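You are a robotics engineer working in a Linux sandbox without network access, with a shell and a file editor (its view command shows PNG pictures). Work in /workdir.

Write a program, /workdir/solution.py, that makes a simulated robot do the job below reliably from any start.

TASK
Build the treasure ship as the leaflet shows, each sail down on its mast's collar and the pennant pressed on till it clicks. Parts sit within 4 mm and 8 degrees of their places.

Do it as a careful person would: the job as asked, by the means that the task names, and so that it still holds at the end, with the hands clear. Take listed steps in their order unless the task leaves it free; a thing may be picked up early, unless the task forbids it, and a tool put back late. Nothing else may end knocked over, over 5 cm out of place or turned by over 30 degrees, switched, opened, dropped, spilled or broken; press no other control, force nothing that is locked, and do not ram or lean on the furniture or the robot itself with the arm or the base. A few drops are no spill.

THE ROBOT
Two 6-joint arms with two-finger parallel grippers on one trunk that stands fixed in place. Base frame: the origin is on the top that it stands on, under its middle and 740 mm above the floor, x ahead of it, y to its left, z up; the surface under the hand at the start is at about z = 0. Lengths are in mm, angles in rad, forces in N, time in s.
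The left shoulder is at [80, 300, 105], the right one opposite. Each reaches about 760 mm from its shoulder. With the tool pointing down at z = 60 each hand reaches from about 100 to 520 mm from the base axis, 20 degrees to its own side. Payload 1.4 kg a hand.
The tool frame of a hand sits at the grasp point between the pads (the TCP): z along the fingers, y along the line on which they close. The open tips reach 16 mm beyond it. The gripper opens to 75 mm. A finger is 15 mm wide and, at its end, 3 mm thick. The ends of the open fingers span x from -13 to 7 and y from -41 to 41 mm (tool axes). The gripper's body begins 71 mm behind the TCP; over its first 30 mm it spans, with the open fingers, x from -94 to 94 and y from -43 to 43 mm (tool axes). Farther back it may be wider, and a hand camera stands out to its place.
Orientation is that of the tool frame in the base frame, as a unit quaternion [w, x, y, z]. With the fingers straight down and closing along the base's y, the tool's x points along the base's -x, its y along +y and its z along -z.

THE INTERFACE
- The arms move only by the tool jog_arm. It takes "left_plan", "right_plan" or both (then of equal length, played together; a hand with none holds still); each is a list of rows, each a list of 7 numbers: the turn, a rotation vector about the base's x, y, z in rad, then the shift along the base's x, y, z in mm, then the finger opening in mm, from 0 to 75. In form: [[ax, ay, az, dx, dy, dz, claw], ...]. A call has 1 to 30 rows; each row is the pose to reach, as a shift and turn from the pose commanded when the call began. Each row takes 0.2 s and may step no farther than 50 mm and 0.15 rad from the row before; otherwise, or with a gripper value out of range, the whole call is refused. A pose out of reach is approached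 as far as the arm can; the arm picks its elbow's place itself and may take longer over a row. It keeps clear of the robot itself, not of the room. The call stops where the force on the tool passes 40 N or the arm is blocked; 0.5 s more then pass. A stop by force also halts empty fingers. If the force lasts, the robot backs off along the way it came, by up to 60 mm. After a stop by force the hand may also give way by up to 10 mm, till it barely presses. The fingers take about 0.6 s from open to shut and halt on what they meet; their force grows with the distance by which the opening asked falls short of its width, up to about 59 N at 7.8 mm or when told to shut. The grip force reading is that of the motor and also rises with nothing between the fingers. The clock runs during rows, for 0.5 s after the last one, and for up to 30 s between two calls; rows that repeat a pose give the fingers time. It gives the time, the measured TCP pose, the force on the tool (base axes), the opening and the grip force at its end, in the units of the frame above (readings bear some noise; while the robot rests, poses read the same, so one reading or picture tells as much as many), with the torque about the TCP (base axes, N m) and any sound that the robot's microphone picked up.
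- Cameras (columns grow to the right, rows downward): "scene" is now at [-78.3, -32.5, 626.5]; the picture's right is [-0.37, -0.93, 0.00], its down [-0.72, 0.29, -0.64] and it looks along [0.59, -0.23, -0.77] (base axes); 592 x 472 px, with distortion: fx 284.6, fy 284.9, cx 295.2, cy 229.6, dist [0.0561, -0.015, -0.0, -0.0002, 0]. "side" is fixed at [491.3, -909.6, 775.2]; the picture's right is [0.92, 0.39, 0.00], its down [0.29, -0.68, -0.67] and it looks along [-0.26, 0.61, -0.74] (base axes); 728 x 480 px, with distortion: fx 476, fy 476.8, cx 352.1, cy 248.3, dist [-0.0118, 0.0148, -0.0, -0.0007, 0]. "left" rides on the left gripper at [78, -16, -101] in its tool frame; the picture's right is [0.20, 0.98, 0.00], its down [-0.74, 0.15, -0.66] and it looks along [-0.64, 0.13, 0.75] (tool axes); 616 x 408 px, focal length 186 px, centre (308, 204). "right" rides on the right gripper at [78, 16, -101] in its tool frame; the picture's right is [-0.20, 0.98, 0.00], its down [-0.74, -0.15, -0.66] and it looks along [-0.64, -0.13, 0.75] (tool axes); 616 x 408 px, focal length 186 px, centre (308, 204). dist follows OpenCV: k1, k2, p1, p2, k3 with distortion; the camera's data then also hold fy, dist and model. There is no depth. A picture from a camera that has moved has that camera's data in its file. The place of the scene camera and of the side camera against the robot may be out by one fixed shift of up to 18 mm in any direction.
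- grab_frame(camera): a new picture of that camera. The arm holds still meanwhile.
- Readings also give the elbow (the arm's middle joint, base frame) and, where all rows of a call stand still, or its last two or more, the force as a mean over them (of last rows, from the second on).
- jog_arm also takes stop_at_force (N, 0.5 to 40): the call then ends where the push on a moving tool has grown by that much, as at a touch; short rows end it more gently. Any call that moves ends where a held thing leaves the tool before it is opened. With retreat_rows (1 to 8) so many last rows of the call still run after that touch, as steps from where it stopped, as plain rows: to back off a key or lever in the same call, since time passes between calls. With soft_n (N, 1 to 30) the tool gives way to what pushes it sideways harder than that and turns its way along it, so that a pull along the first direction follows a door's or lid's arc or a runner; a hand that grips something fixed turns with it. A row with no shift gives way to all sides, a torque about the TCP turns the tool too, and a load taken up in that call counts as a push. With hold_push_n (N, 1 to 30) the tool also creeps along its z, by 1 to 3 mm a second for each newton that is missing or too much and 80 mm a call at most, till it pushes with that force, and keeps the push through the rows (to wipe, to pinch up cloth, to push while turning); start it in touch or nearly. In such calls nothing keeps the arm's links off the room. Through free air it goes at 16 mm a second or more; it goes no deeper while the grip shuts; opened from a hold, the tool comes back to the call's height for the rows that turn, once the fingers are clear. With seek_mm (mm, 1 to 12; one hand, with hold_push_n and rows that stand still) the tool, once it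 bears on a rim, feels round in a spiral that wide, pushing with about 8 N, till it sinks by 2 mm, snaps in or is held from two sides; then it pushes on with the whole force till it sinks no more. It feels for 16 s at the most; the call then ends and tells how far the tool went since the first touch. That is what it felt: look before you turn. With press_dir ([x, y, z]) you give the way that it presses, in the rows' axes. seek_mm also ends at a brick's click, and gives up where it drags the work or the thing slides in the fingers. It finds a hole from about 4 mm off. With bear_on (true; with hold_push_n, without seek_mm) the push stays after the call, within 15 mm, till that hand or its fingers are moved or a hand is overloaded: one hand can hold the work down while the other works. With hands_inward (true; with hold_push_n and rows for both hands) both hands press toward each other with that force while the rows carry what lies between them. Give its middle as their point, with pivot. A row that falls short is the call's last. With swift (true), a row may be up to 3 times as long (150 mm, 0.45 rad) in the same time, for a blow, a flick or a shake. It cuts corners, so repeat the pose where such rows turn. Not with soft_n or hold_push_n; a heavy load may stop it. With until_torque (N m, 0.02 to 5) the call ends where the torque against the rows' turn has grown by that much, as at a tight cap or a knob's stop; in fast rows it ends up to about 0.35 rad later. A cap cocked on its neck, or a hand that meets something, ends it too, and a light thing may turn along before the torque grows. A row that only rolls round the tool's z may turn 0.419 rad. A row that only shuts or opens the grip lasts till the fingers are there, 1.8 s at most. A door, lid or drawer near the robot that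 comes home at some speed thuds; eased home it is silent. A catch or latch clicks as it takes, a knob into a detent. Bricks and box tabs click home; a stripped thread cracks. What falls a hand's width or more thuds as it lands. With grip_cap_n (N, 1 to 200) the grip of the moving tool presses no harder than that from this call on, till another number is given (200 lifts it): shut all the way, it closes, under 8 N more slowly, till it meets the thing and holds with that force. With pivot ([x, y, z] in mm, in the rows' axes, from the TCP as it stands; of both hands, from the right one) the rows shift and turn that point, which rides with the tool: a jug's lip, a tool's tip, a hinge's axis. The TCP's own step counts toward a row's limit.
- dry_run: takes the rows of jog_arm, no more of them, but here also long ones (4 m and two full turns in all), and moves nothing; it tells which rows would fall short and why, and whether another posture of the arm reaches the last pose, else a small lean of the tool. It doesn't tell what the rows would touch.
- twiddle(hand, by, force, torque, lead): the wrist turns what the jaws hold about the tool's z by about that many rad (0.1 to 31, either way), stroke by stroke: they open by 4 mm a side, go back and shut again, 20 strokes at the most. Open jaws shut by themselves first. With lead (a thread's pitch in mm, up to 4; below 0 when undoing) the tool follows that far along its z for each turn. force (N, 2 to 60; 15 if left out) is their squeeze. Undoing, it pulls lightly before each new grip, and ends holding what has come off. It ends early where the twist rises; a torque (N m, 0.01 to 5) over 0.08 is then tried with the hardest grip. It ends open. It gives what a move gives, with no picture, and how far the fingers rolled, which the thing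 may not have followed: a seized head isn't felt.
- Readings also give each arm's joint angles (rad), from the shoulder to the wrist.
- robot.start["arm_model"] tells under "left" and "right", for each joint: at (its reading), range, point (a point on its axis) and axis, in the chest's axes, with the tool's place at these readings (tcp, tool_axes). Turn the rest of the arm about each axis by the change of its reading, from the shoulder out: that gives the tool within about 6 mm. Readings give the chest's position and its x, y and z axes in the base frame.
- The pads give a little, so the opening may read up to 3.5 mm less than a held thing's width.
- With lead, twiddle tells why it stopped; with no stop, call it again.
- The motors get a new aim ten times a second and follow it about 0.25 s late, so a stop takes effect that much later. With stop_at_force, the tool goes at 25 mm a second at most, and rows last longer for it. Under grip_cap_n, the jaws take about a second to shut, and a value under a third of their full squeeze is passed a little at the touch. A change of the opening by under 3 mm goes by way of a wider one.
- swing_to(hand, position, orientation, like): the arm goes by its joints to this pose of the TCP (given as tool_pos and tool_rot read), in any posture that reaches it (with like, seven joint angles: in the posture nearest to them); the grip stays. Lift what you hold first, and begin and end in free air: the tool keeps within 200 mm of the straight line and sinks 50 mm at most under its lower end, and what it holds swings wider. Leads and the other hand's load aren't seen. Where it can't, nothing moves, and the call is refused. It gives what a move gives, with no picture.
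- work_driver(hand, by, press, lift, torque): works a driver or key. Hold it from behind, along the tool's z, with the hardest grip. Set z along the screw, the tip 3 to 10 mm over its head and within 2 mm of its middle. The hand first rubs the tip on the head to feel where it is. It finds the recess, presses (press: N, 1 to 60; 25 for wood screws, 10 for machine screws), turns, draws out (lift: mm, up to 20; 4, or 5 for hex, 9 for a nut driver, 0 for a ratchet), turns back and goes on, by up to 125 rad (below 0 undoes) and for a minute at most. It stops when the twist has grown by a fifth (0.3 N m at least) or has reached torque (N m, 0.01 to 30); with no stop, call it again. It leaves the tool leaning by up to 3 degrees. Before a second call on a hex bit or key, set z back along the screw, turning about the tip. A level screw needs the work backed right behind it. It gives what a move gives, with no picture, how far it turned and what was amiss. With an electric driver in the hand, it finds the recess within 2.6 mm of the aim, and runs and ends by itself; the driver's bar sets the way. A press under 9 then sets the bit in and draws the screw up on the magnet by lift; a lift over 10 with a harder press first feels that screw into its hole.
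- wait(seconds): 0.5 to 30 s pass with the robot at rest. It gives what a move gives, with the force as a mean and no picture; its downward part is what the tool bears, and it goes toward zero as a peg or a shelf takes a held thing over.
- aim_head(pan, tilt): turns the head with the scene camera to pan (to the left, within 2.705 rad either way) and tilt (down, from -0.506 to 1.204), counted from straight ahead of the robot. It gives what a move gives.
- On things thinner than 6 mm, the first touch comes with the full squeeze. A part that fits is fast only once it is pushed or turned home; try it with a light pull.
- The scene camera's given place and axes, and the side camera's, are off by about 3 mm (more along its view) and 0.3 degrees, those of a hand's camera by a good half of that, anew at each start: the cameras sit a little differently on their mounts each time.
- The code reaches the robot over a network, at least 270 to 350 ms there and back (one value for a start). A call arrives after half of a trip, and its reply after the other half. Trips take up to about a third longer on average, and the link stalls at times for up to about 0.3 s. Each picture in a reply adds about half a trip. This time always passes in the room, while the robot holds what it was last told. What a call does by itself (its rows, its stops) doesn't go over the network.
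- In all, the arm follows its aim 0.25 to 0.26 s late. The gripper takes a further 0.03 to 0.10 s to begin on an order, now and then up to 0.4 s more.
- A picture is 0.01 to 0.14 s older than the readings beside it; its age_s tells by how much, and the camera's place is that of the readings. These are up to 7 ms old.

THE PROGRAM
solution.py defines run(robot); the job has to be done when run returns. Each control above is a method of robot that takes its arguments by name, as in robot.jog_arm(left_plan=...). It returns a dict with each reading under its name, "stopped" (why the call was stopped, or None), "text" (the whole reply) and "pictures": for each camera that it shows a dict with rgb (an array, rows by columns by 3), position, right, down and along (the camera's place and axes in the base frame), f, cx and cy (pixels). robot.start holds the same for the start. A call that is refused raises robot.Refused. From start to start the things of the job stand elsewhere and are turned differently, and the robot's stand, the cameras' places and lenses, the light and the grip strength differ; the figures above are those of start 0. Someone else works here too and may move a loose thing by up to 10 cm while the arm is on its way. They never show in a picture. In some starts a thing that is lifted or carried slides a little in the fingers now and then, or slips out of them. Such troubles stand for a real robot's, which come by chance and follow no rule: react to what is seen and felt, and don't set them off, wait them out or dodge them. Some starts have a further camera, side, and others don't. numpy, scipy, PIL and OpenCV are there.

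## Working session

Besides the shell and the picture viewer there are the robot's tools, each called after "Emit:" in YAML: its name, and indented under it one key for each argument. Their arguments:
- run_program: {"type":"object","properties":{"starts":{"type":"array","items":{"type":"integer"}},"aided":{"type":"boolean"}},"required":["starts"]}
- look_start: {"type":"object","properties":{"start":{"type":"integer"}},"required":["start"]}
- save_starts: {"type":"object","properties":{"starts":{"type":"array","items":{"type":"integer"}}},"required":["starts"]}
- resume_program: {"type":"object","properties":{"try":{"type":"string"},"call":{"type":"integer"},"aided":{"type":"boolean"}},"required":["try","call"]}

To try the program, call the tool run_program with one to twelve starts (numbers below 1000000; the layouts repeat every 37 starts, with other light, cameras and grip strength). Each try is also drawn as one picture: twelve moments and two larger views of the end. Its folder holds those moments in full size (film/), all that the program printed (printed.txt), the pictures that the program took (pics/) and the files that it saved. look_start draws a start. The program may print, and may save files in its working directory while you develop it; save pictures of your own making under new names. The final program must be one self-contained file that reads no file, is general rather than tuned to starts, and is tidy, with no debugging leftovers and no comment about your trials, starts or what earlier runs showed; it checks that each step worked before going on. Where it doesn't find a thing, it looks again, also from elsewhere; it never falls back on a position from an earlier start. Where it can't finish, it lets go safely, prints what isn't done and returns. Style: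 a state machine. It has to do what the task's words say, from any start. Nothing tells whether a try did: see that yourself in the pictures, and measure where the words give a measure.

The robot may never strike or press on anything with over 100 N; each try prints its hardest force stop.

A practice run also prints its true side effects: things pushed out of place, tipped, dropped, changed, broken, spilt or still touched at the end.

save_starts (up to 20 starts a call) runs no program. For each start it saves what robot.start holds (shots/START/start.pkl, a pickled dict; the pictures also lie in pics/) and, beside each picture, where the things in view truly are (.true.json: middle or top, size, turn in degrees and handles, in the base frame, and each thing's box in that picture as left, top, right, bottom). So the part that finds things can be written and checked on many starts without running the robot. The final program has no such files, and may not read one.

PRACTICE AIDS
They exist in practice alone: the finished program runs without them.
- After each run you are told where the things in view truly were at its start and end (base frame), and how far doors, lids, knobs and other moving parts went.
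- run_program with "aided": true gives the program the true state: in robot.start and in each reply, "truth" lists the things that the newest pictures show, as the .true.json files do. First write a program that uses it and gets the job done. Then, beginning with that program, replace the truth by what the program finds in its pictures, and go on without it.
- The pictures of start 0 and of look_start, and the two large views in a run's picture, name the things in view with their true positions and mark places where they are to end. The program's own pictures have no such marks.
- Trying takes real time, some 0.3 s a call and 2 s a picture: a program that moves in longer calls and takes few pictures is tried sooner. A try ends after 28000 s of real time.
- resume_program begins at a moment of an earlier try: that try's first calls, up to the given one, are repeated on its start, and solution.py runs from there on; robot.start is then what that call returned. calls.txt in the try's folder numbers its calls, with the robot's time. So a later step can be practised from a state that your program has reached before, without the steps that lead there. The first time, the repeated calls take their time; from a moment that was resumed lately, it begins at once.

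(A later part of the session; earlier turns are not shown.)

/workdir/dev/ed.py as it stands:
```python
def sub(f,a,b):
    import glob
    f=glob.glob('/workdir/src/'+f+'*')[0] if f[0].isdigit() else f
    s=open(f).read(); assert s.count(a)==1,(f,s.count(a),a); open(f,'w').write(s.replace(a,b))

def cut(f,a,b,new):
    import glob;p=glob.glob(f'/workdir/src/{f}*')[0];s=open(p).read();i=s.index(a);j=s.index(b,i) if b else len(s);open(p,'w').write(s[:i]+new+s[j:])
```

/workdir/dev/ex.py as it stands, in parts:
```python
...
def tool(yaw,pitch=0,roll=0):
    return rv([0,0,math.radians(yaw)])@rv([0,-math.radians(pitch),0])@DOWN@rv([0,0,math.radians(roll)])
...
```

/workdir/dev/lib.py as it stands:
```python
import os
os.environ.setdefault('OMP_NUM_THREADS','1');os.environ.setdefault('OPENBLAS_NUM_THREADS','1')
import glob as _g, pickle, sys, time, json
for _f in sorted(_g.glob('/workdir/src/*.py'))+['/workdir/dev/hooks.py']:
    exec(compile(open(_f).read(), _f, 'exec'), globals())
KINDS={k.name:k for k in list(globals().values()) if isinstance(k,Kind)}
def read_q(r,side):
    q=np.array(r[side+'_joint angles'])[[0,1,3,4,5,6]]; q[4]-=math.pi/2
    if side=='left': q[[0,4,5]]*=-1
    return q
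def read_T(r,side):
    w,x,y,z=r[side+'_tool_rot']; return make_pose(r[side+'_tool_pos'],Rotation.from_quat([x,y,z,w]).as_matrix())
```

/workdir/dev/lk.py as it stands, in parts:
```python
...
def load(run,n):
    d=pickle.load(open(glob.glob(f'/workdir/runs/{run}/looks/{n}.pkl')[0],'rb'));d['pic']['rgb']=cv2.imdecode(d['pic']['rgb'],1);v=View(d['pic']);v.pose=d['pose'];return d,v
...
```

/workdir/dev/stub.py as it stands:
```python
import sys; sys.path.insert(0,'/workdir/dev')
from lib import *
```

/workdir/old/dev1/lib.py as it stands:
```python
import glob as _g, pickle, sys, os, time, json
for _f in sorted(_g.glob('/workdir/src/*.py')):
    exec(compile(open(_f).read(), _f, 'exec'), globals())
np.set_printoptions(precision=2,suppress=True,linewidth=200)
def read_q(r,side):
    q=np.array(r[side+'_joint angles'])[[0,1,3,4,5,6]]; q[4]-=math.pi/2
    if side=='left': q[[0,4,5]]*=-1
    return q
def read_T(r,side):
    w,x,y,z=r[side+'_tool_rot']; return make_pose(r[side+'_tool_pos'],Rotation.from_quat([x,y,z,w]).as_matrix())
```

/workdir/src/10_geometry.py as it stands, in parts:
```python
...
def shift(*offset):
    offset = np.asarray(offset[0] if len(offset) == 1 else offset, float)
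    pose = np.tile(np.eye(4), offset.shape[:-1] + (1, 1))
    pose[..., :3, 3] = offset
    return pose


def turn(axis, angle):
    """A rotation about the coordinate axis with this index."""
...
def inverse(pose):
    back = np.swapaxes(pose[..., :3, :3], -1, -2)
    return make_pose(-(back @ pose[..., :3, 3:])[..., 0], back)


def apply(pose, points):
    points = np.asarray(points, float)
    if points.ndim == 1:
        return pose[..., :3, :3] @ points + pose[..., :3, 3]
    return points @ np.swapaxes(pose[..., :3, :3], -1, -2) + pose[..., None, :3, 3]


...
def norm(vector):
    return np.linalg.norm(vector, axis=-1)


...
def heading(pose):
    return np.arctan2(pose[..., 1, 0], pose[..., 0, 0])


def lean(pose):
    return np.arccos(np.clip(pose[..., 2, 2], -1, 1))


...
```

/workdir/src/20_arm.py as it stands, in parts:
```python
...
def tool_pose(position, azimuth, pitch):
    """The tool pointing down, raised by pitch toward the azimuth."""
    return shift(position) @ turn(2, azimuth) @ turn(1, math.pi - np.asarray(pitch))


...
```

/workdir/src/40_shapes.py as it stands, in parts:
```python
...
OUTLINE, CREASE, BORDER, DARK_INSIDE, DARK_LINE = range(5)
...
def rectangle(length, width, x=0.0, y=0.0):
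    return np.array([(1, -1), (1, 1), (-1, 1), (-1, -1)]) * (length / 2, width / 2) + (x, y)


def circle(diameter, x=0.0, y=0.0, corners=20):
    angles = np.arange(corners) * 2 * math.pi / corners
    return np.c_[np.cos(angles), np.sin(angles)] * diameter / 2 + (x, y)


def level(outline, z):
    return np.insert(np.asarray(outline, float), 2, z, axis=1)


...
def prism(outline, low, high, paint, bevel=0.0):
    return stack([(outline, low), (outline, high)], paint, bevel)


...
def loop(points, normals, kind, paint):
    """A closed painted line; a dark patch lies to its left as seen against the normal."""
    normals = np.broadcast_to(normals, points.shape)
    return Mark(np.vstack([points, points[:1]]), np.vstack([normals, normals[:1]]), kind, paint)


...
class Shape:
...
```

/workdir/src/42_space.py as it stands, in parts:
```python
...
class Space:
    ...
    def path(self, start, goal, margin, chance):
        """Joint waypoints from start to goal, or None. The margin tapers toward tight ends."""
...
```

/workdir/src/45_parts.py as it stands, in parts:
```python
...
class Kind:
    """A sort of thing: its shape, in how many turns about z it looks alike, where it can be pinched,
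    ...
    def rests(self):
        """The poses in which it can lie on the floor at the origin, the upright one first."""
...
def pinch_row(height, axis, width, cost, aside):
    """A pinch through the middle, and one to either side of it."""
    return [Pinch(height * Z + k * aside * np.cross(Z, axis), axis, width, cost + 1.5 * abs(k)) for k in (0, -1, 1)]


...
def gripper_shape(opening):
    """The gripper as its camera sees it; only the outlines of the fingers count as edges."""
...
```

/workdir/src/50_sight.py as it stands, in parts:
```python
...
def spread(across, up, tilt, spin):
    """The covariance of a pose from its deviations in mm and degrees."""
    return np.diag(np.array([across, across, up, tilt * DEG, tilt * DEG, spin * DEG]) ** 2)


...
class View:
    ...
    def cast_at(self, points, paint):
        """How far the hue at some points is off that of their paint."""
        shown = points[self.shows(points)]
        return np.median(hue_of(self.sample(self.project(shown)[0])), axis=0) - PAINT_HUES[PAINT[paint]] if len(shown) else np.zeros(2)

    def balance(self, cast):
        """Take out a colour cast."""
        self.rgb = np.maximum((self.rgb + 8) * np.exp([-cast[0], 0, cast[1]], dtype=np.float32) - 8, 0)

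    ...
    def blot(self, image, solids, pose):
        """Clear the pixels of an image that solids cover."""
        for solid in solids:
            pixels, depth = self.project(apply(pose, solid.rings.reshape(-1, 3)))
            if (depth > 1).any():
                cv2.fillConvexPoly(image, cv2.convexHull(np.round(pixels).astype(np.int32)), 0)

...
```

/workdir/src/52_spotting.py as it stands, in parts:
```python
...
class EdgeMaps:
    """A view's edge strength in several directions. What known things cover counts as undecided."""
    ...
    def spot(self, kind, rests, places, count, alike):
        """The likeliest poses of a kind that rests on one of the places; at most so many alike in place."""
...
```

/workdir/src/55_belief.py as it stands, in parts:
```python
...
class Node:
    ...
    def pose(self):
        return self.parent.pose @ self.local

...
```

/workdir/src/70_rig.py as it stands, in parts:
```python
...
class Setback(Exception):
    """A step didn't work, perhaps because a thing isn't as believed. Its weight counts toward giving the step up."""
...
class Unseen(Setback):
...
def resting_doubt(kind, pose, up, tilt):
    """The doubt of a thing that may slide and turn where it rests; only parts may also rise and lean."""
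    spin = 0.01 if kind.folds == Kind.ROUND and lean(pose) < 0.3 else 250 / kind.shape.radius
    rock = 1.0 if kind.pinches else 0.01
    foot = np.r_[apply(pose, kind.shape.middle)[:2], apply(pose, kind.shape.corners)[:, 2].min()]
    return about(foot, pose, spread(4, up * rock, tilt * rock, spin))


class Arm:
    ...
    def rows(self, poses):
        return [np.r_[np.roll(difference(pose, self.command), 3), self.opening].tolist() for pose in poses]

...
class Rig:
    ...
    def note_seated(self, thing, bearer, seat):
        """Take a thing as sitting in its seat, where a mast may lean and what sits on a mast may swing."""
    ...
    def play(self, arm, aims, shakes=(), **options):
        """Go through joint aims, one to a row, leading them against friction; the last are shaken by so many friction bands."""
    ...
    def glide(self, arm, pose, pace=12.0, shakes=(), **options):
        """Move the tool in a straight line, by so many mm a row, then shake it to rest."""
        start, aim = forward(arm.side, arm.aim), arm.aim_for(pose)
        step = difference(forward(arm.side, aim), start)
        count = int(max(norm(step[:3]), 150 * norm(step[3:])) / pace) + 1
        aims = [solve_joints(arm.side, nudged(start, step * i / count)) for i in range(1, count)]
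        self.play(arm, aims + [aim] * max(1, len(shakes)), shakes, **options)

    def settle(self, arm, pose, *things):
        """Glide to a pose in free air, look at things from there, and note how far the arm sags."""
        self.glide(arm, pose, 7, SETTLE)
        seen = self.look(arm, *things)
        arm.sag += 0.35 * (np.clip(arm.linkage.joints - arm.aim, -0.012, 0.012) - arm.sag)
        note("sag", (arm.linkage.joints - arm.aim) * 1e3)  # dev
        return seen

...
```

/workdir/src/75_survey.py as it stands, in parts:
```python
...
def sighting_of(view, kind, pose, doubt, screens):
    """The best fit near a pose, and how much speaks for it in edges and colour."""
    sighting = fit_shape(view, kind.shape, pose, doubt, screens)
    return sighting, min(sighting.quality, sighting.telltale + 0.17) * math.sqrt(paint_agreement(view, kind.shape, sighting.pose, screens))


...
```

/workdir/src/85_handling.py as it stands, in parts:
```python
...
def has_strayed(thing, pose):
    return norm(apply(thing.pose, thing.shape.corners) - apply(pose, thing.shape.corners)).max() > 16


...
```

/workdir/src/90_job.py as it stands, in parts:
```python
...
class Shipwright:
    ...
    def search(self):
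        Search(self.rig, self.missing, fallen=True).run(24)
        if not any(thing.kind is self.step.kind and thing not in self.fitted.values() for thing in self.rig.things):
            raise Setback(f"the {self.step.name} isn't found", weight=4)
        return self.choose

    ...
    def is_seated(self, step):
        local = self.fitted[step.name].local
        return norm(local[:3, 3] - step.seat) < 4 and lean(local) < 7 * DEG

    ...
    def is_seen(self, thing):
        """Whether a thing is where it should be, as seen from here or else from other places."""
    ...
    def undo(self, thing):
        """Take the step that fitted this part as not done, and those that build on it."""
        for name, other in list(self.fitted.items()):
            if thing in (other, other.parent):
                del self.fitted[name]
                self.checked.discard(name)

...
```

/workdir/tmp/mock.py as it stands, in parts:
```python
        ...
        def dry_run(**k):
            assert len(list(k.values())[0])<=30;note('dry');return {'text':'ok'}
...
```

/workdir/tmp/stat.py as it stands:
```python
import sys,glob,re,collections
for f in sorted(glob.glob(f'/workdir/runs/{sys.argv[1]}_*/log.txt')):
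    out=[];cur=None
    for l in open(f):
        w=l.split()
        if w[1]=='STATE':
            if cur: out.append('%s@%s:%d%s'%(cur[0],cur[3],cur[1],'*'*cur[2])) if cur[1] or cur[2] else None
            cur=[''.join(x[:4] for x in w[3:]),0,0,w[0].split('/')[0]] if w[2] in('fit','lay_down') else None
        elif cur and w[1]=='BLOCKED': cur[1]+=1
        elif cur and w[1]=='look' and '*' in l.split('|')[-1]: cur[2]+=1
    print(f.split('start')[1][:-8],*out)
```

```bash
cd /workdir; grep "found cabin" runs/021_start73/log.txt; W=140 ./lg 021_73 150 215 "look.*cabin" | cut -d' ' -f1 | tr '\n' ' '; cd dev; RAW=1 SZ=400 python lk.py 021_73 $(cd ..; ./lg 021_73 150 215 "look.*cabin" | cut -d/ -f1 | sed -n '2p;12p;$p') && echo ok
```

```text
56/211 found cabin 0.87 2 e-0.2,-0.4,-1.5 y0 t178/0 z0
155/478 157/482 159/485 161/489 163/492 165/495 167/498 169/505 171/509 178/524 183/539 185/543 187/547 189/551 191/553 193/556 195/563 197/566 199/570 205/583 ok
```

View /workdir/tmp/a.png

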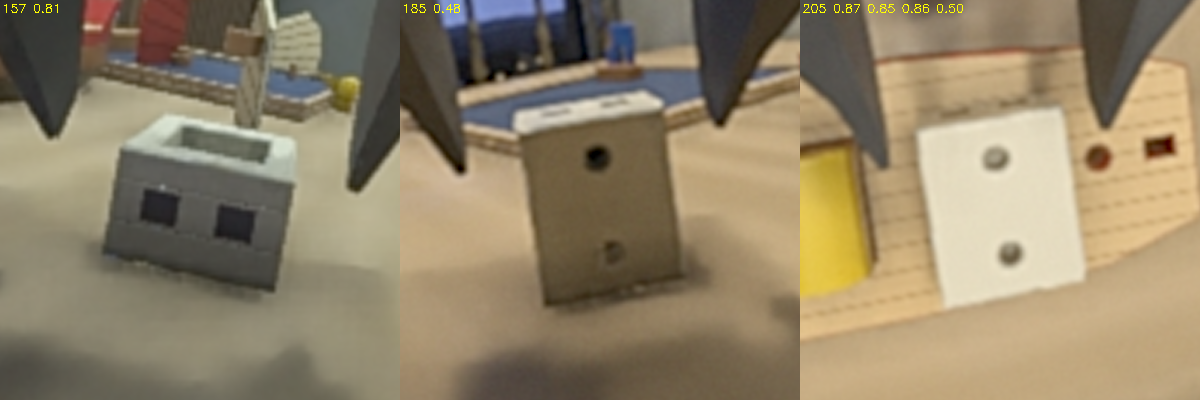

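```bash
cd /workdir; grep -n "def loop" -A6 src/40_shapes.py; grep -n "EDGE_WEIGHTS =\|^OUTLINE" src/*.py; cat > tmp/e.py <<'EOF'
import sys; sys.path.insert(0,'/workdir/dev')
from ed import sub, cut
sub('45','''    marks = [loop(level(rectangle(27.2, 37), 26.5), Z, BORDER, "white")]
''','''    marks = [loop(level(rectangle(27.2, 37), 26.5), Z, BORDER, "white")]
    marks += [loop(level(circle(6.6, 0, y), 0), -Z, BORDER, "white") for y in (-14, 14)]
''')
sub('45','''    return Kind("cabin", Shape([prism(rectangle(42, 52.2), 0, 26.5, "white", 0.35)], marks), 2,
                pinch_row(16, X, 42, 0, 14) + pinch_row(16, Y, 52, 0.2, 11))''','''    shape = Shape([prism(rectangle(42, 52.2), 0, 26.5, "white", 0.35)], marks)
    shape.importance[norm(shape.points) < 18] = 5
    return Kind("cabin", shape, 2, pinch_row(16, X, 42, 0, 14) + pinch_row(16, Y, 52, 0.2, 11))''')
EOF
python tmp/e.py; cat > tmp/fl.py <<'EOF'
import sys; sys.path.insert(0,'/workdir/dev')
from lk import *
from collections import defaultdict
R=defaultdict(list)
for run in sorted(glob.glob('/workdir/runs/021_start*'))[1:]:
    L=[l.split() for l in open(run+'/log.txt') if ' found ' in l];run=os.path.basename(run)
    for l in L:
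        n=int(l[0].split('/')[0]);name=l[2] if l[2] in KINDS else l[2]+' '+l[3];kind=KINDS[name]
        if kind in MASTS or kind is RUDDER or kind is LARGE_SAIL: continue
        d,v=load(run,n);g=gripper_shape(round(d['width']));v.balance(.8*v.cast_at(apply(d['tool'],g.skin),'any'));v.blot(v.clear,g.solids,d['tool'])
        m=min(k for k in (int(os.path.basename(f)[:-4]) for f in glob.glob(f'/workdir/runs/{run}/looks/*.pkl')) if k>n)
        old=[p for k,p in d['all'] if k==name];new=[p for k,p in load(run,m)[0]['all'] if k==name and not any(norm((p-o)[:3,3])<15 for o in old)]
        if not new: continue
        p=new[0];c=apply(p,kind.shape.middle);z=apply(p,kind.shape.corners)[:,2].min();scr=[(KINDS[k].shape,q) for k,q in d['all']]
        places=np.r_[c[:2],8*(z>4)]+np.mgrid[-21:22:3,-21:22:3,:1].reshape(3,-1).T;maps=EdgeMaps(v,scr)
        sc=[max([sighting_of(v,kind,q,resting_doubt(kind,q,1,3)+spread(1.5,1.5,.4,.4),scr)[1] for q in maps.spot(kind,[r],places,3,3)+[p]*(lean(r)<.1 and lean(p)<.3)],default=0) for r in kind.rests]
        R[name].append('%.2f%s'%(sc[0]-max(sc[1:]),'*'*(lean(kind.rests[1+np.argmax(sc[1:])])>2.5)))
for k,v in R.items(): print(k,*sorted(v,key=lambda s:float(s.strip('*'))))
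EOF
python tmp/fl.py
```

```text
44:def loop(points, normals, kind, paint):
45-    """A closed painted line; a dark patch lies to its left as seen against the normal."""
46-    normals = np.broadcast_to(normals, points.shape)
47-    return Mark(np.vstack([points, points[:1]]), np.vstack([normals, normals[:1]]), kind, paint)
48-
49-
50-def faces_of(solid):
src/40_shapes.py:9:OUTLINE, CREASE, BORDER, DARK_INSIDE, DARK_LINE = range(5)
src/50_sight.py:5:EDGE_WEIGHTS = np.array([1.0, 0.3, 0.8, 1.2, 0.6])Traceback (most recent call last):
  File "/workdir/tmp/fl.py", line 16, in <module>
    sc=[max([sighting_of(v,kind,q,resting_doubt(kind,q,1,3)+spread(1.5,1.5,.4,.4),scr)[1] for q in maps.spot(kind,[r],places,3,3)+[p]*(lean(r)<.1 and lean(p)<.3)],default=0) for r in kind.rests]
                                                                                                                                  ~~~^^~~~~~~~~~~~~~~~~~~~~~~~~~~
TypeError: can't multiply sequence by non-int of type 'numpy.bool'
```

```bash
cd /workdir; sed -i 's/\[p\]\*(lean(r)<.1 and lean(p)<.3)/[p]*bool(lean(r)<.1 and lean(p)<.3)/' tmp/fl.py; python tmp/fl.py
```

```text
Traceback (most recent call last):
  File "/workdir/tmp/fl.py", line 17, in <module>
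    R[name].append('%.2f%s'%(sc[0]-max(sc[1:]),'*'*(lean(kind.rests[1+np.argmax(sc[1:])])>2.5)))
                                               ~~~^^~~~~~~~~~~~~~~~~~~~~~~~~~~~~~~~~~~~~~~~~~~
TypeError: can't multiply sequence by non-int of type 'numpy.bool'
```

```bash
cd /workdir; sed -i "s/'\*'\*(lean/'*'*bool(lean/" tmp/fl.py; python tmp/fl.py
```

```text
cabin -0.43 -0.39 -0.32* -0.30 -0.29 -0.27* -0.27* -0.27 -0.24* -0.21* -0.20*
chest 0.25 0.32 0.35 0.36 0.36 0.37 0.37 0.38 0.45 0.46 0.48 0.51
roof 0.10* 0.11* 0.13* 0.14* 0.14* 0.15* 0.16* 0.16* 0.17* 0.18* 0.18*
small sail 0.23 0.26 0.27 0.29 0.31 0.35 0.35 0.35 0.35 0.36 0.37 0.43 0.43 0.44 0.48 0.48 0.48 0.49 0.52 0.53 0.54 0.54
barrel 0.16 0.22 0.25 0.25 0.25 0.25 0.26 0.27 0.27 0.28 0.28 0.28 0.29 0.29 0.31 0.31 0.34 0.37 0.37 0.37 0.44 0.44 0.45
pennant -0.06* 0.00* 0.02* 0.02* 0.03* 0.03* 0.05* 0.05 0.06* 0.08 0.14* 0.15 0.19* 0.28*
```

```bash
cd /workdir; sed -n 72,158p src/40_shapes.py; sed -n '/^def fit_shape/,$p' src/50_sight.py
```

```text
        self.faces = [faces_of(solid) for solid in solids]
        planes = [np.array([np.r_[n, (c @ n).max()] for c, n, _ in faces]) for faces in self.faces]
        self.planes, self.starts = np.vstack(planes), np.cumsum([0] + [len(p) for p in planes[:-1]])
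        self.corners = np.vstack([solid.rings.reshape(-1, 3) for solid in solids])
        self.boxes = np.array([(solid.rings.min((0, 1)), solid.rings.max((0, 1))) for solid in solids])
        self.low, self.high = self.corners.min(0), self.corners.max(0)
        self.middle, self.radius = (self.low + self.high) / 2, norm(self.high - self.low) / 2
        rows = [row for i in range(len(solids)) for row in self.solid_edges(i, pitch)]
        for mark in marks:
            for i in range(len(mark.points) - 1):
                points, direction, length = along(mark.points[i], mark.points[i + 1], pitch)
                normal = unit(np.broadcast_to(mark.normals, mark.points.shape)[i:i + 2].sum(0))
                rows += [(p, direction, (normal, normal), (PAINT[mark.paint],) * 2, mark.kind, 0.0, length) for p in points]
        (self.points, self.directions, self.normals, self.paints, self.kinds, self.bevels,
         self.lengths) = (np.array(column) for column in zip(*rows))
        self.importance = np.ones(len(rows))
        self.skin, self.skin_normals, self.skin_paints = self.surface()

    def inside(self, points):
        """For each point and solid, whether it lies within."""
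        return np.maximum.reduceat(points @ self.planes[:, :3].T - self.planes[:, 3], self.starts, axis=1) < 0

    def distance(self, points):
        """How far points are from the shape at least."""
        by_faces = np.maximum.reduceat(points @ self.planes[:, :3].T - self.planes[:, 3], self.starts, axis=1)
        beyond = np.maximum(self.boxes[:, 0] - points[:, None], points[:, None] - self.boxes[:, 1])
        return np.where(by_faces > 0, np.maximum(by_faces, norm(np.maximum(beyond, 0))), by_faces).min(1)

    def solid_edges(self, index, pitch):
        solid, faces = self.solids[index], self.faces[index]
        rings, (layers, count, _) = solid.rings, solid.rings.shape
        foreign = np.array([other.paints[-1] != solid.paints[0] for other in self.solids])
        edges = []
        for r, i in itertools.product(range(layers), range(count)):
            side = r * count + i
            edges.append((rings[r, i - 1], rings[r, i], (side - count if r else -2, side if r < layers - 1 else -1)))
            if r < layers - 1:
                edges.append((rings[r, i], rings[r + 1, i], (side, r * count + (i + 1) % count)))
        for a, b, pair in edges:
            points, direction, length = along(a, b, pitch)
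            normals, paints = [faces[k][1] for k in pair], [faces[k][2] for k in pair]
            kind = BORDER if paints[0] != paints[1] else CREASE if normals[0] @ normals[1] < 0.72 else OUTLINE
            covers = [self.inside(points + 0.3 * unit(faces[k][0].mean(0) - points) + 0.1 * faces[k][1]) for k in pair]
            for point, *cover in zip(points, *covers):
                bare = [k for k in (0, 1) if not cover[k].any()]
                if len(bare) == 2:
                    yield point, direction, normals, paints, kind, solid.bevel, length
                elif bare and (cover[1 - bare[0]] & foreign)[:index].any():
                    yield point, direction, [normals[bare[0]]] * 2, [paints[bare[0]]] * 2, BORDER, 0.0, length

    def surface(self, count=260):
        """Points spread over the outside, with their normals and paints."""
        triangles = [(c[[0, i, i + 1]], n, p) for faces in self.faces for c, n, p in faces for i in range(1, len(c) - 1)]
        corners, normals, paints = (np.array(column) for column in zip(*triangles))
        area = norm(np.cross(corners[:, 1] - corners[:, 0], corners[:, 2] - corners[:, 0]))
        chance = np.random.default_rng(0)
        pick = chance.choice(len(area), count, p=area / area.sum())
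        points = (chance.dirichlet((1, 1, 1), count)[..., None] * corners[pick]).sum(1)
        bare = ~self.inside(points + 0.2 * normals[pick]).any(1)
        return points[bare], normals[pick][bare], paints[pick][bare]

    def hides(self, points, eye, grown):
        """Whether the shape, grown by so many mm, stands between the eye and each point."""
        normals = self.planes[:, :3]
        height = points @ normals.T - self.planes[:, 3] - grown
        climb = (eye - points) @ normals.T
        crossing = -height / np.where(np.abs(climb) < 1e-9, 1e-9, climb)
        enter = np.maximum.reduceat(np.where(climb < -1e-9, crossing, 0.0), self.starts, axis=1)
        leave = np.minimum.reduceat(np.where(climb < -1e-9, 1.0, crossing), self.starts, axis=1)
        return (enter < leave).any(1)

    def edges_seen_from(self, eye):
        """Index, place, kind, paint and the way to that paint, for the edge points that an eye sees."""
        sight = unit(eye - self.points)
        facing = (self.normals * sight[:, None]).sum(-1)
        outline = (facing[:, 0] > 0) != (facing[:, 1] > 0)
        index = np.flatnonzero(outline | ((facing.min(1) > 0.12) & (self.kinds != OUTLINE)))
        index = index[~self.hides(self.points[index] + sight[index], eye, -0.15)]
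        sight, outline, normals, direction = sight[index], outline[index], self.normals[index], self.directions[index]
        rows, front = np.arange(len(index)), facing[index].argmax(1)
        ridge, across = normals.sum(1), unit(np.cross(direction, sight))
        outward = np.where(outline[:, None], ridge, normals[rows, 1 - front] - normals[rows, front])
        across *= np.where((across * outward).sum(1) < -1e-9, -1, 1)[:, None]
        core = self.points[index] - self.bevels[index, None] * ridge / (1.001 + normals.prod(1).sum(1))[:, None]
        points = core + self.bevels[index, None] * np.where(outline[:, None], across, unit(ridge))
        kinds = np.where(outline, OUTLINE, self.kinds[index])
        return index, points, kinds, self.paints[index, front], np.where((kinds == DARK_INSIDE)[:, None], across, -across)
def fit_shape(view, shape, pose, covariance, screens=()):
    """Move a shape within its doubt till its edges agree with the picture.

    A seventh unknown is the share of a pixel by which blur swells or shrinks the outline.
    """
    doubt = np.pad(covariance, (0, 1)) + np.diag([0] * 6 + [SWELL ** 2])
    prior, taken = np.linalg.inv(doubt), np.zeros(7)
    for widest in (30.0, 1.2, 0.5):
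        edges = Edges(view, shape, nudged(pose, taken[:6]), screens)
        if edges.count < Edges.FEWEST:
            return Sighting(pose, covariance, 0.0, 0.0, 0)
        pixels = float(np.clip(np.sqrt(((edges.jacobian @ doubt) * edges.jacobian).sum(1).mean()), 0.5, widest))
        if pixels > 9 and edges.count > 150:
            taken[:6] = difference(fit_shape(view.halved(), shape, pose, covariance, screens).pose, pose)
            continue
        edges.search(math.ceil(2.8 * min(pixels, 12) + 1.5))
        steps, blur = np.zeros((1, 7)), float(np.clip(0.3 * pixels, 1.0, 3.5))
        if widest > 2:
            draws = np.random.default_rng(0).normal(size=(int(60 + 30 * min(pixels, 9) ** 2), 7)) @ np.linalg.cholesky(doubt).T
            steps = np.vstack([steps, draws[np.argsort(-edges.rough_support(draws, blur))[:14]]])
        for blur in np.geomspace(1.3 * blur, 0.7, 9 if widest > 2 else 5):
            matrix, vector = edges.equations(steps, blur)
            steps = np.linalg.solve(matrix + prior, (vector - prior @ taken)[..., None])[..., 0]
        support = edges.support(steps, edges.leeway)
        best = np.argmax(support - 0.004 * (((steps + taken) @ prior) * (steps + taken)).sum(1))
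        taken[:6] = difference(nudged(nudged(pose, taken[:6]), steps[best, :6]), pose)
    important = shape.importance[edges.index] == shape.importance.max()
    telltale = edges.match(edges.jacobian @ steps[best], edges.leeway)[0] @ important / (important.sum() + 3)
    return Sighting(nudged(pose, taken[:6]), np.linalg.inv(matrix[best] + prior)[:6, :6], support[best], telltale, edges.count)


def paint_agreement(view, shape, pose, screens):
    """How well the picture's colours agree with those of a shape's faces."""
    points = apply(pose, shape.skin)
    facing = (shape.skin_normals @ pose[:3, :3].T * unit(view.eye - points)).sum(1)
    weights = np.maximum(facing, 0) * view.shows(points, screens)
    return likeness(view.sample(view.project(points)[0]), shape.skin_paints) @ weights / (weights.sum() + 1e-6)
```

```bash
cd /workdir; cat > tmp/e.py <<'EOF'
import sys; sys.path.insert(0,'/workdir/dev')
from ed import sub, cut
sub('45','''loop(level(circle(6.6, 0, y), 0), -Z, BORDER, "white")''','''loop(level(circle(6.6, 0, y)[::-1], 0), -Z, DARK_INSIDE, "white")''')
sub('45','''    shape = Shape([prism(rectangle(42, 52.2), 0, 26.5, "white", 0.35)], marks)
    shape.importance[norm(shape.points) < 18] = 5
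    return Kind("cabin", shape, 2, pinch_row(16, X, 42, 0, 14) + pinch_row(16, Y, 52, 0.2, 11))''','''    return Kind("cabin", Shape([prism(rectangle(42, 52.2), 0, 26.5, "white", 0.35)], marks), 2,
                pinch_row(16, X, 42, 0, 14) + pinch_row(16, Y, 52, 0.2, 11))''')
EOF
python tmp/e.py; sed -i 's/if kind in MASTS or kind is RUDDER or kind is LARGE_SAIL/if kind is not CABIN/' tmp/fl.py; python tmp/fl.py; grep -n "SETBACK\|===== move \(penn\)\|found \(penn\)\|STATE gather" runs/021_start41/log.txt | cut -d: -f2- | sed 's/  */ /g'| cut -c1-170; W=260 ./lg 021_41 500 520 | grep -v "look\|sag\|lower\|swung"
```

```text
cabin 0.07* 0.07* 0.09* 0.10* 0.11* 0.12* 0.12* 0.12* 0.13* 0.13* 0.18*
58/208 found pennant 0.88 2 e-0.1,-1.7,-0.0 y1 t0/0 z0
58/208 STATE gather None
58/208 STATE gather pennant
58/208 STATE gather fore sail
58/208 STATE gather fore mast
58/208 STATE gather tall mast
58/208 STATE gather fore mast
58/208 STATE gather fore sail
102/308 SETBACK the barrel isn't seen where it should be
495/1189 ===== move pennant left cost 23.3 w 16 at [ 9.1 -9.1 20.8] [-0.5 0.5 -0.7] pitch [45, 45] from [ 127. -251. -0.] to [291. 526. 0.] -30
500/1200 SETBACK the left arm stopped: out of reach
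504/1200 SETBACK no way to bring the pennant to its place
512/1229 found pennant 0.68 2 e0.2,-0.3,-0.0 y2 t1/0 z0
517/1229 SETBACK no way to bring the pennant to its place
523/1261 found pennant 0.69 2 e-0.7,-1.8,1.1 y1 t168/0 z0
525/1266 SETBACK no way to bring the pennant to its place
529/1307 found pennant 0.79 2 e0.1,-1.2,-0.0 y0 t0/0 z0
500/1200 TEXT left hand out of reach, approached as far as the arm can: row 4 (row 4: the arm would meet the robot's body; short by 6.0 mm and 0.017 rad)
500/1200 SETBACK the left arm stopped: out of reach
500/1200 STATE recover pennant
500/1200 STATE choose pennant
501/1200 TEXT left hand would fall short: row 23, 24, 25, 26, 27, 28 (row 23: the arm would meet the robot's body; short by 5.0 mm and 0.0 rad; no clear posture reaches the last pose from here; it does with the too
502/1200 TEXT left hand would fall short: row 23, 24, 25, 26, 27, 28 (row 23: the arm would meet the robot's body; short by 10.0 mm and 0.0 rad; no clear posture reaches the last pose from here; it does with the to
503/1200 TEXT left hand would fall short: row 23, 24, 25, 26, 27, 28 (row 23: the arm would meet the robot's body; short by 25.0 mm and 0.0 rad; no clear posture reaches the last pose from here; it does with the to
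504/1200 TEXT left hand would fall short: row 23, 24, 25, 26, 27, 28 (row 23: the arm would meet the robot's body; short by 23.0 mm and 0.0 rad; no clear posture reaches the last pose from here; it does with the to
504/1200 SETBACK no way to bring the pennant to its place
504/1200 STATE recover pennant
505/1215 TEXT left hand out of reach, approached as far as the arm can: row 1 (row 1: the arm would meet the robot's body; short by 5.0 mm and 0.017 rad)
506/1216 search: the left arm stopped: out of reach
507/1217 TEXT left hand out of reach, approached as far as the arm can: row 1 (row 1: the arm would meet the robot's body; short by 3.0 mm and 0.035 rad)
508/1219 search: the left arm stopped: out of reach
512/1229 found pennant 0.68 2 e0.2,-0.3,-0.0 y2 t1/0 z0
512/1229 STATE choose pennant
513/1229 TEXT left hand would fall short: row 23, 24, 25, 26, 27 (row 23: the arm would meet the robot's body; short by 5.0 mm and 0.0 rad; another posture of the arm reaches the last pose)
514/1229 TEXT left hand would fall short: row 24, 25, 26, 27 (row 24: the arm would meet the robot's body; short by 27.0 mm and 0.0 rad; another posture of the arm reaches the last pose)
515/1229 TEXT left hand would fall short: row 23, 24, 25, 26, 27, 28 (row 23: the arm would meet the robot's body; short by 19.0 mm and 0.0 rad; no clear posture reaches the last pose from here; it does with the to
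516/1229 TEXT left hand would fall short: row 23, 24, 25, 26, 27, 28 (row 23: the arm would meet the robot's body; short by 5.0 mm and 0.0 rad; no clear posture reaches the last pose from here)
517/1229 TEXT left hand would fall short: row 23, 24, 25, 26, 27, 28 (row 23: the arm would meet the robot's body; short by 14.0 mm and 0.0 rad; no clear posture reaches the last pose from here; it does with the to
517/1229 SETBACK no way to bring the pennant to its place
517/1229 STATE recover pennant
```

```bash
cd /workdir; grep -h " grasp .* 3.0$" runs/021_start*/log.txt | awk '{print $(NF-1)}' | sort | uniq -c | tr '\n' ' '; cat > solution.py <<'EOF'
import sys,re; sys.path.insert(0,'/workdir/dev')
from lib import *
def run(robot):
    rig=Rig(robot);arm=rig.arms['left']
    for az,pitch,op in ((-114,45,34),(-114,45,12),(-69,45,20),(-69,30,20),(-100,30,34),(-135,45,34)):
        out=[]
        for y,z in ((-251,0),(-251,20),(-251,50),(-251,90),(-275,20),(-225,20)):
            arm.opening=op;xs=np.arange(180,50,-5)
            P=[tool_pose(np.array([x,y,z]),az*DEG,pitch*DEG) for x in xs]
            t=robot.dry_run(left_plan=arm.rows([shift(100,200,150)@P[0],shift(0,0,100)@P[0]]+P))['text']
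            m=re.search(r'row (\d+): ([^;]*)',t);out.append('%d %s'%(xs[max(int(m[1])-3,0)],m[2][-4:]) if m else '-')
        print(az,pitch,op,out)
EOF
```

```text
      2 2.0       3 2.1       7 2.2       8 2.3       7 2.4       6 2.5       1 2.6 
```

Emit:
run_program:
  starts: [41]
  aided: true

```text
start 41: the program ran to its end; ended at 12 s after 36 calls; force stops 0; side effects: none; picture: runs/022_start41/film.png
truly, at the start (base frame, mm): ship hull middle [342.0, 8.0, 29.0], turned -102.0 degrees; short mast middle [410.0, -215.0, 81.0], turned -90.0 degrees; small sail middle [211.0, -118.0, 37.0], turned -9.0 degrees; tall mast middle [410.0, -285.0, 108.0], turned -90.0 degrees; large sail middle [331.0, -248.0, 58.0], turned -90.0 degrees; short mast middle [410.0, -355.0, 81.0], turned -90.0 degrees; small sail middle [533.0, -437.0, 37.0], turned -174.0 degrees; ship cabin middle [219.0, 86.0, 14.0], turned -174.0 degrees; cabin roof middle [546.0, 319.0, 13.0], turned -79.0 degrees; treasure chest middle [235.0, 7.0, 15.0], turned 172.0 degrees; barrel middle [139.0, 204.0, 15.0], turned -55.0 degrees; barrel middle [234.0, 333.0, 23.0], turned -134.0 degrees; rudder middle [395.0, 383.0, 36.0], turned -90.0 degrees; masthead pennant middle [133.0, -262.0, 13.0], turned 111.0 degrees; ship rigging tray middle [325.0, -285.0, 13.0], turned -90.0 degrees; ship cargo tray middle [325.0, 325.0, 12.0], turned -90.0 degrees
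truly, at the end (base frame, mm): ship hull middle [342.0, 8.0, 29.0], turned -102.0 degrees; short mast middle [410.0, -215.0, 81.0], turned -90.0 degrees; small sail middle [211.0, -118.0, 37.0], turned -9.0 degrees; tall mast middle [410.0, -285.0, 108.0], turned -90.0 degrees; large sail middle [331.0, -248.0, 58.0], turned -90.0 degrees; short mast middle [410.0, -355.0, 81.0], turned -90.0 degrees; small sail middle [533.0, -437.0, 37.0], turned -174.0 degrees; ship cabin middle [219.0, 86.0, 14.0], turned -174.0 degrees; cabin roof middle [546.0, 319.0, 13.0], turned -79.0 degrees; treasure chest middle [235.0, 7.0, 15.0], turned 172.0 degrees; barrel middle [139.0, 204.0, 15.0], turned -55.0 degrees; barrel middle [234.0, 333.0, 23.0], turned -134.0 degrees; rudder middle [395.0, 383.0, 36.0], turned -90.0 degrees; masthead pennant middle [133.0, -262.0, 13.0], turned 111.0 degrees; ship rigging tray middle [325.0, -285.0, 13.0], turned -90.0 degrees; ship cargo tray middle [325.0, 325.0, 12.0], turned -90.0 degrees
-114 45 34 ['160  arm', '150 body', '140 body', '180 ture', '180  arm', '145 body']
-114 45 12 ['160  arm', '150 body', '140 body', '180 ture', '180  arm', '145 body']
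-69 45 20 ['180  arm', '180  arm', '180  arm', '180  arm', '180  arm', '170 body']
-69 30 20 ['180  arm', '180 ture', '180 ture', '180 der)', '180 ture', '165 body']
-100 30 34 ['180  arm', '180 ture', '180 ture', '180 der)', '180 ture', '180  arm']
-135 45 34 ['180 ture', '180 der)', '180 der)', '180 der)', '180 der)', '180 der)']
```

```bash
cd /workdir; cp dev/stub.py solution.py; cat > tmp/e.py <<'EOF'
import sys; sys.path.insert(0,'/workdir/dev')
from ed import sub, cut
sub('75','''- 0.03 * (lean(pose) > 0.3)''','''- 0.03 * (lean(pose) > 0.3) - 0.06 * (lean(pose) > 2.5)''')
sub('70','''            thing.play = spread(0.5, 0.5, 1.2, 7 if thing.kind.vanes else 0.01 if thing.kind is BARREL else 1.5)
''','''            thing.play = spread(0.5, 0.5, *((0.2, 0.01) if thing.kind is BARREL else (1.2, 7) if thing.kind.vanes else (1.0, 1.5)))
''')
sub('90','''        if not self.is_seated(self.step):
            self.undo(thing)
            raise Setback(f"the {self.step.name} doesn't sit right")
''','''        if not self.is_seated(self.step):
            self.rig.note_seated(thing, thing.parent, shift(self.step.seat) @ turn(2, heading(thing.local)))
            if not self.is_seen(thing, elsewhere=True):
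                raise Unseen(thing)
        if not self.is_seated(self.step):
            self.undo(thing)
            raise Setback(f"the {self.step.name} doesn't sit right")
''')
sub('90','''    def is_seen(self, thing):
        """Whether a thing is where it should be, as seen from here or else from other places."""
        rig, used = self.rig, []
        watched = [other for other in (thing.parent, thing) if other in rig.things]
        arm = min(rig.arms.values(), key=lambda arm: norm(arm.tool.pose[:3, 3] - thing.middle))
''','''    def is_seen(self, thing, elsewhere=False):
        """Whether a thing is where it should be, as seen from here or else from other places."""
        rig, watched = self.rig, [other for other in (thing.parent, thing) if other in self.rig.things]
        arm = min(rig.arms.values(), key=lambda arm: norm(arm.tool.pose[:3, 3] - thing.middle))
        used = [arm.camera.pose[:3, 3]] * elsewhere
''')
sub('85','''    for back in (STAND_OFF - 8, 22, 0, 0, 0):
        seen = rig.settle(arm, thing.pose @ grasp @ shift(0, 0, -back), thing)[0]
        error = (inverse(arm.tool.pose) @ thing.pose @ grasp)[:3, 3]
        if seen < SEEN - 0.12 or has_strayed(thing, planned):
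            rig.glide(arm, arm.tool.pose @ shift(0, 0, back - STAND_OFF), 8)
            raise Unseen(thing)
        if norm(error) < 1.7:
            break
''','''    standing_off = arm.tool.pose
    try:
        for back in (STAND_OFF - 8, 22, 0, 0, 0):
            if rig.settle(arm, thing.pose @ grasp @ shift(0, 0, -back), thing)[0] < SEEN - 0.12 or has_strayed(thing, planned):
                raise Unseen(thing)
            error = (inverse(arm.tool.pose) @ thing.pose @ grasp)[:3, 3]
            if norm(error) < 1.7:
                break
    except Setback:
        rig.glide(arm, standing_off, 8)
        raise
''')
EOF
python tmp/e.py; python tmp/stat.py 021; W=170 ./lg 021_65 0 9999 "SETBACK|move penn|TEXT left" | cut -c1-170;  W=200 ./lg 021_41 98 112 | grep -v sag
```

```text
39 cabi@247:0* roof@289:0* rudd@320:10 rudd@481:10 rudd@698:10 aftmast@834:10*** tallmast@1024:1 foremast@1067:0*
41 portbarr@72:1
45 starbarr@93:1 largsail@480:1
47 cabi@151:1
53 starbarr@614:0*
55 rudd@259:1 aftmast@299:1
58
65
66 cabi@130:1 foremast@322:5
67 foremast@287:0* largsail@403:1
71 rudd@215:1
73 roof@285:10 roof@385:10 roof@478:10 roof@573:10 foremast@757:1
111/339 SETBACK the chest isn't seen where it should be
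504/1238 TEXT left hand would fall short: row 27 (row 27: the arm would meet the other arm; short by 5.0 mm and 0.0 rad; another posture of the arm reaches the last pose)
506/1242 ===== move pennant left cost 21.7 w 16 at [10.9 0. 23.9] [-0.5 0. -0.9] pitch [30, 30] from [ 128. -218. 0.] to [ 89. 112. 0.] 150
514/1261 TEXT left hand out of reach, approached as far as the arm can: row 3 (row 3: the arm would meet the robot's body; short by 6.0 mm and 0.0 rad)
514/1261 SETBACK the left arm stopped: out of reach
515/1261 TEXT left hand would fall short: row 21, 22, 23, 24, 25, 26, 27, 28 (row 21: the arm would meet the robot's body; short by 7.0 mm and 0.017 rad; no clear posture
516/1273 TEXT left hand out of reach, approached as far as the arm can: row 1 (row 1: the arm would meet the robot's body; short by 11.0 mm and 0.017 rad)
517/1274 TEXT left hand out of reach, approached as far as the arm can: row 1 (row 1: the arm would meet the robot's body; short by 14.0 mm and 0.017 rad)
517/1274 SETBACK the left arm stopped: out of reach
518/1274 TEXT left hand would fall short: row 23, 24, 25, 26, 27, 28 (row 23: the arm would meet the robot's body; short by 26.0 mm and 0.0 rad; another posture of the ar
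519/1287 TEXT left hand out of reach, approached as far as the arm can: row 1 (row 1: the arm would meet the robot's body; short by 15.0 mm and 0.017 rad)
520/1288 TEXT left hand out of reach, approached as far as the arm can: row 1 (row 1: the arm would meet the robot's body; short by 15.0 mm and 0.017 rad)
520/1288 SETBACK the left arm stopped: out of reach
521/1288 TEXT left hand would fall short: row 23, 24, 25, 26, 27, 28 (row 23: the arm would meet the robot's body; short by 26.0 mm and 0.0 rad; another posture of the ar
525/1307 ===== move pennant right cost 24.4 w 42 at [-13. -1.1 27. ] [ 0. 0.3 -1. ] pitch [15, 15] from [ 128. -218. 0.] to [113. 34. 0.] -120
552/1362 ===== move pennant right cost 7.9 w 16 at [ 5.5 3.1 22.9] [-0.4 -0.3 -0.9] pitch [30, 29] from [114. 33. 0.] LAST [199. -66. 205.] -146
99/303 look l | hull 0.76 e0.4,-1.3,-0.0 y0 t0/0 z0 | cargo 0.82 | barrel 0.65 e1.1,-0.9,-0.0 y0 t1/0 z0
101/306 look l | cargo 0.78 | barrel 0.18* e52.1,42.1,-0.0 y0 t1/0 z0
102/308 SETBACK the barrel isn't seen where it should be
102/308 STATE recover starboard barrel
103/308 look l | hull 0.76 e0.5,-1.3,-0.0 y0 t0/0 z0 | cargo 0.79 | barrel 0.15* e52.1,42.1,-0.0 y0 t1/0 z0
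105/314 look l | hull 0.72 e0.5,-1.3,-0.0 y0 t0/0 z0 | cargo 0.91 | barrel 0.01** e52.1,42.1,-0.0 y0 t1/0 z0
107/319 look l | hull 0.73 e0.5,-1.4,-0.0 y0 t0/0 z0 | cargo 0.87 | barrel 0.02 e52.0,42.1,-0.0 y0 t1/0 z0
109/324 look l | hull 0.76 e0.5,-1.4,-0.0 y0 t0/0 z0 | cargo 0.85 
111/329 look l | hull 0.73 e0.5,-1.4,-0.0 y0 t0/0 z0 | cargo 0.86 
111/329 found barrel 0.59 2 e0.4,-1.4,0.0 y0 t0/0 z0
111/329 STATE choose starboard barrel
112/329 TEXT every row is in reach
112/329 ===== move barrel left cost 4.4 w 20 at [-1.5 0. 32. ] [ 0. 0. -1.] pitch [0, 0] from [ 88. 160. 0.] LAST [312. -42. 30.] -162
112/329 STATE fetch starboard barrel
```

```bash
cd /workdir; cat > tmp/e.py <<'EOF'
import sys; sys.path.insert(0,'/workdir/dev')
from ed import sub, cut
sub('85','''    except Setback:
        rig.glide(arm, standing_off, 8)
''','''    except Setback as setback:
        rig.glide(arm, standing_off, 60 if isinstance(setback, Blocked) else 8)
''')
sub('70','self.play(arm, aims[reached::-1])','self.play(arm, aims[max(reached - 1, 0)::-1])')
EOF
python tmp/e.py; W=170 ./lg 021_66 309 385 | grep -v "sag" | sed 's/| rig 0...//; s/| cargo 0...//; s/short mast/m/; s/ y-\?0//g; s/look //' | tail -n +7 | head -62
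```

```text
316/797 l | hull 0.73 e1.6,-5.6,-0.0 t0/0 z0  | m 0.79 e1.5,-4.7,-0.1 t93/93 z-5
318/801 l | hull 0.71 e1.7,-5.6,-0.0 t0/0 z0 | m 0.81 e1.5,-4.7,-0.1 t93/93 z-5
319/804 grasp [-0.9 1. 0.2] 6.7 8
320/804 l | hull 0.71 e1.7,-5.7,-0.0 t0/0 z0 | m 0.79 e1.2,-4.5,-0.2 t93/92 z-5
322/807 l | hull 0.78 e1.7,-5.6,-0.0 t0/0 z0  | m 0.79 e0.5,-3.8,-0.7 t94/93 z29
322/807 in hand [-0.6 0.2 0.2 -0. 0.1 0.1] 6.7
322/807 STATE fit fore mast
324/813 l | hull 0.82 e1.7,-5.6,-0.0 t0/0 z0 | m 0.72 e2.3,-6.2,0.1 t0/1 z59
326/817 l | hull 0.84 e1.9,-5.5,-0.0 t0/0 z0 | m 0.73 e2.5,-7.3,-0.7 t0/0 z53
326/817 poise 37.0 [-0.2 -0.1 36.3] [ 0.1 -0. 0.1]
328/820 l | hull 0.84 e2.0,-5.4,-0.0 t0/0 z0 | m 0.70 e2.8,-6.7,-1.0 t0/1 z48
328/820 poise 29.5 [-1. -0.5 31. ] [ 0.1 -0.1 -0.2]
330/824 l | hull 0.82 e2.0,-5.5,-0.0 t0/0 z0 | m 0.72 e2.2,-6.4,-0.7 t0/1 z45
330/824 poise 29.5 [ 0.5 1.1 28.3] [ 0.3 -0.1 0.1]
332/828 l | hull 0.81 e1.9,-5.6,-0.0 t0/0 z0 | m 0.69 e2.1,-6.2,-1.0 t0/1 z45
332/828 poise 29.5 [ 0.4 1.3 28. ] [ 0.2 -0. 0.1]
333/831 lower 17 [ 1.3 -1.9 22.6 -0.6 -0.3 0. ]
333/831 BLOCKED 22.55 24
336/836 l | hull 0.80 e2.0,-5.6,-0.0 t0/0 z0 | m 0.72 e1.9,-7.0,-0.8 t0/0 z43
338/840 l | hull 0.80 e2.0,-5.6,-0.0 t0/0 z0 | m 0.70 e1.6,-6.2,-0.7 t1/0 z43
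339/840 r | hull 0.71 e2.0,-5.6,-0.0 t0/0 z0  | m 0.75 e1.7,-5.3,-0.4 t1/0 z43
339/840 ACROSS [ 0.1 -0.4 -0.4 0. -1.1 -0.4]
340/846 poise 29.5 [-0.5 -0.3 26.6] [-1. 0.3 0. ]
341/849 lower 17 [ 0.1 -2.3 22.2 -0.8 -0.1 -0.2]
341/849 BLOCKED 22.16 24
344/853 l | hull 0.82 e2.1,-5.6,-0.0 t0/0 z0 | m 0.72 e2.1,-5.1,-0.6 t1/2 z43
344/853 poise 29.5 [-0.2 1.3 26.4] [ 0.5 -0.1 -0. ]
346/857 l | hull 0.83 e2.2,-5.5,-0.0 t0/0 z0 | m 0.68 e2.5,-5.2,-0.9 t0/1 z45
346/857 poise 29.5 [ 0.1 -0.5 29.1] [ 0. -0.1 -0. ]
347/861 lower 17 [ 1.2 -3. 23.2 -0.9 -0.1 -0.1]
347/861 BLOCKED 23.16 24
350/865 l | hull 0.81 e2.2,-5.5,-0.0 t0/0 z0 | m 0.67 e2.1,-4.5,-0.4 t0/1 z45
350/865 poise 29.5 [ 0.6 0.2 28.6] [-0.1 -0. 0.1]
351/869 lower 17 [ 0.4 -2.1 21.3 -0.5 0. 0. ]
351/869 BLOCKED 21.35 24
354/874 l | hull 0.84 e2.2,-5.4,-0.0 t0/0 z0 | m 0.67 e2.1,-5.0,-0.9 t0/1 z47
354/874 poise 29.5 [-0.3 -1.5 30.1] [-0.1 -0.1 -0.1]
356/877 l | hull 0.83 e2.2,-5.5,-0.0 t0/0 z0 | m 0.71 e2.0,-5.1,-1.3 t0/1 z45
356/877 poise 29.5 [-0.5 0.8 28.7] [0.2 0.1 0. ]
358/881 l | hull 0.82 e2.3,-5.4,-0.0 t0/0 z0 | m 0.70 e2.5,-5.1,-1.0 t0/1 z46
358/881 poise 29.5 [-0.1 0.7 29. ] [ 0.1 0. -0.1]
359/884 lower 17 [-0. -1.1 21.6 -0.6 -0. -0.1]
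359/884 BLOCKED 21.61 24
362/889 l | hull 0.84 e2.3,-5.4,-0.0 t0/0 z0 | m 0.70 e2.1,-4.9,-1.1 t0/1 z46
362/889 poise 29.5 [ 0.5 -0.6 29.9] [-0.2 -0.1 0.1]
363/893 lower 17 [ 0.6 -0.8 20.3 -0.3 0. 0. ]
364/895 lower 10 [ 1.8 -0.5 12.9 -0.2 -0. 0.1]
365/898 lower -6 [ 0.9 -1.2 -0.8 -0.6 -0.1 0. ]
368/905 STATE check fore mast
369/905 l | hull 0.68 e2.4,-5.5,-0.0 t0/0 z0 | m 0.85 e2.1,-4.3,-0.0 t1/0 z16
369/905 STATE choose fore mast
371/915 TEXT every row is in reach
371/915 ===== move small sail right cost 7.0 w 3.0 at [-21.6 9. 44.9] [ 0.5 0. -0.9] pitch [30, 29] from [ 120. -474. 0.] LAST [ 395. -267. 82.] 58
371/915 STATE fetch aft sail
373/920 r  | small sail 0.73 e1.0,-5.0,0.0 t1/0 z0
375/924 r  | small sail 0.71 e1.0,-4.8,0.1 t1/0 z0
377/928 r | hull 0.78 e2.1,-5.5,-0.0 t0/0 z0  | small sail 0.77 e0.9,-4.9,0.1 t1/0 z0
379/932 r | hull 0.80 e2.0,-5.4,-0.0 t0/0 z0  | small sail 0.77 e1.1,-4.9,0.1 t1/0 z0
380/936 grasp [ 0.1 -0.4 -0.1] 2.6 3.0
381/936 r | hull 0.82 e2.0,-5.3,-0.0 t0/0 z0  | small sail 0.79 e1.9,-4.6,0.7 t1/0 z0
383/939 r  | small sail 0.82 e1.4,-4.9,0.9 t1/0 z38
383/939 in hand [ 0.2 0. -0.6 -0. -0. 0. ] 2.6
```

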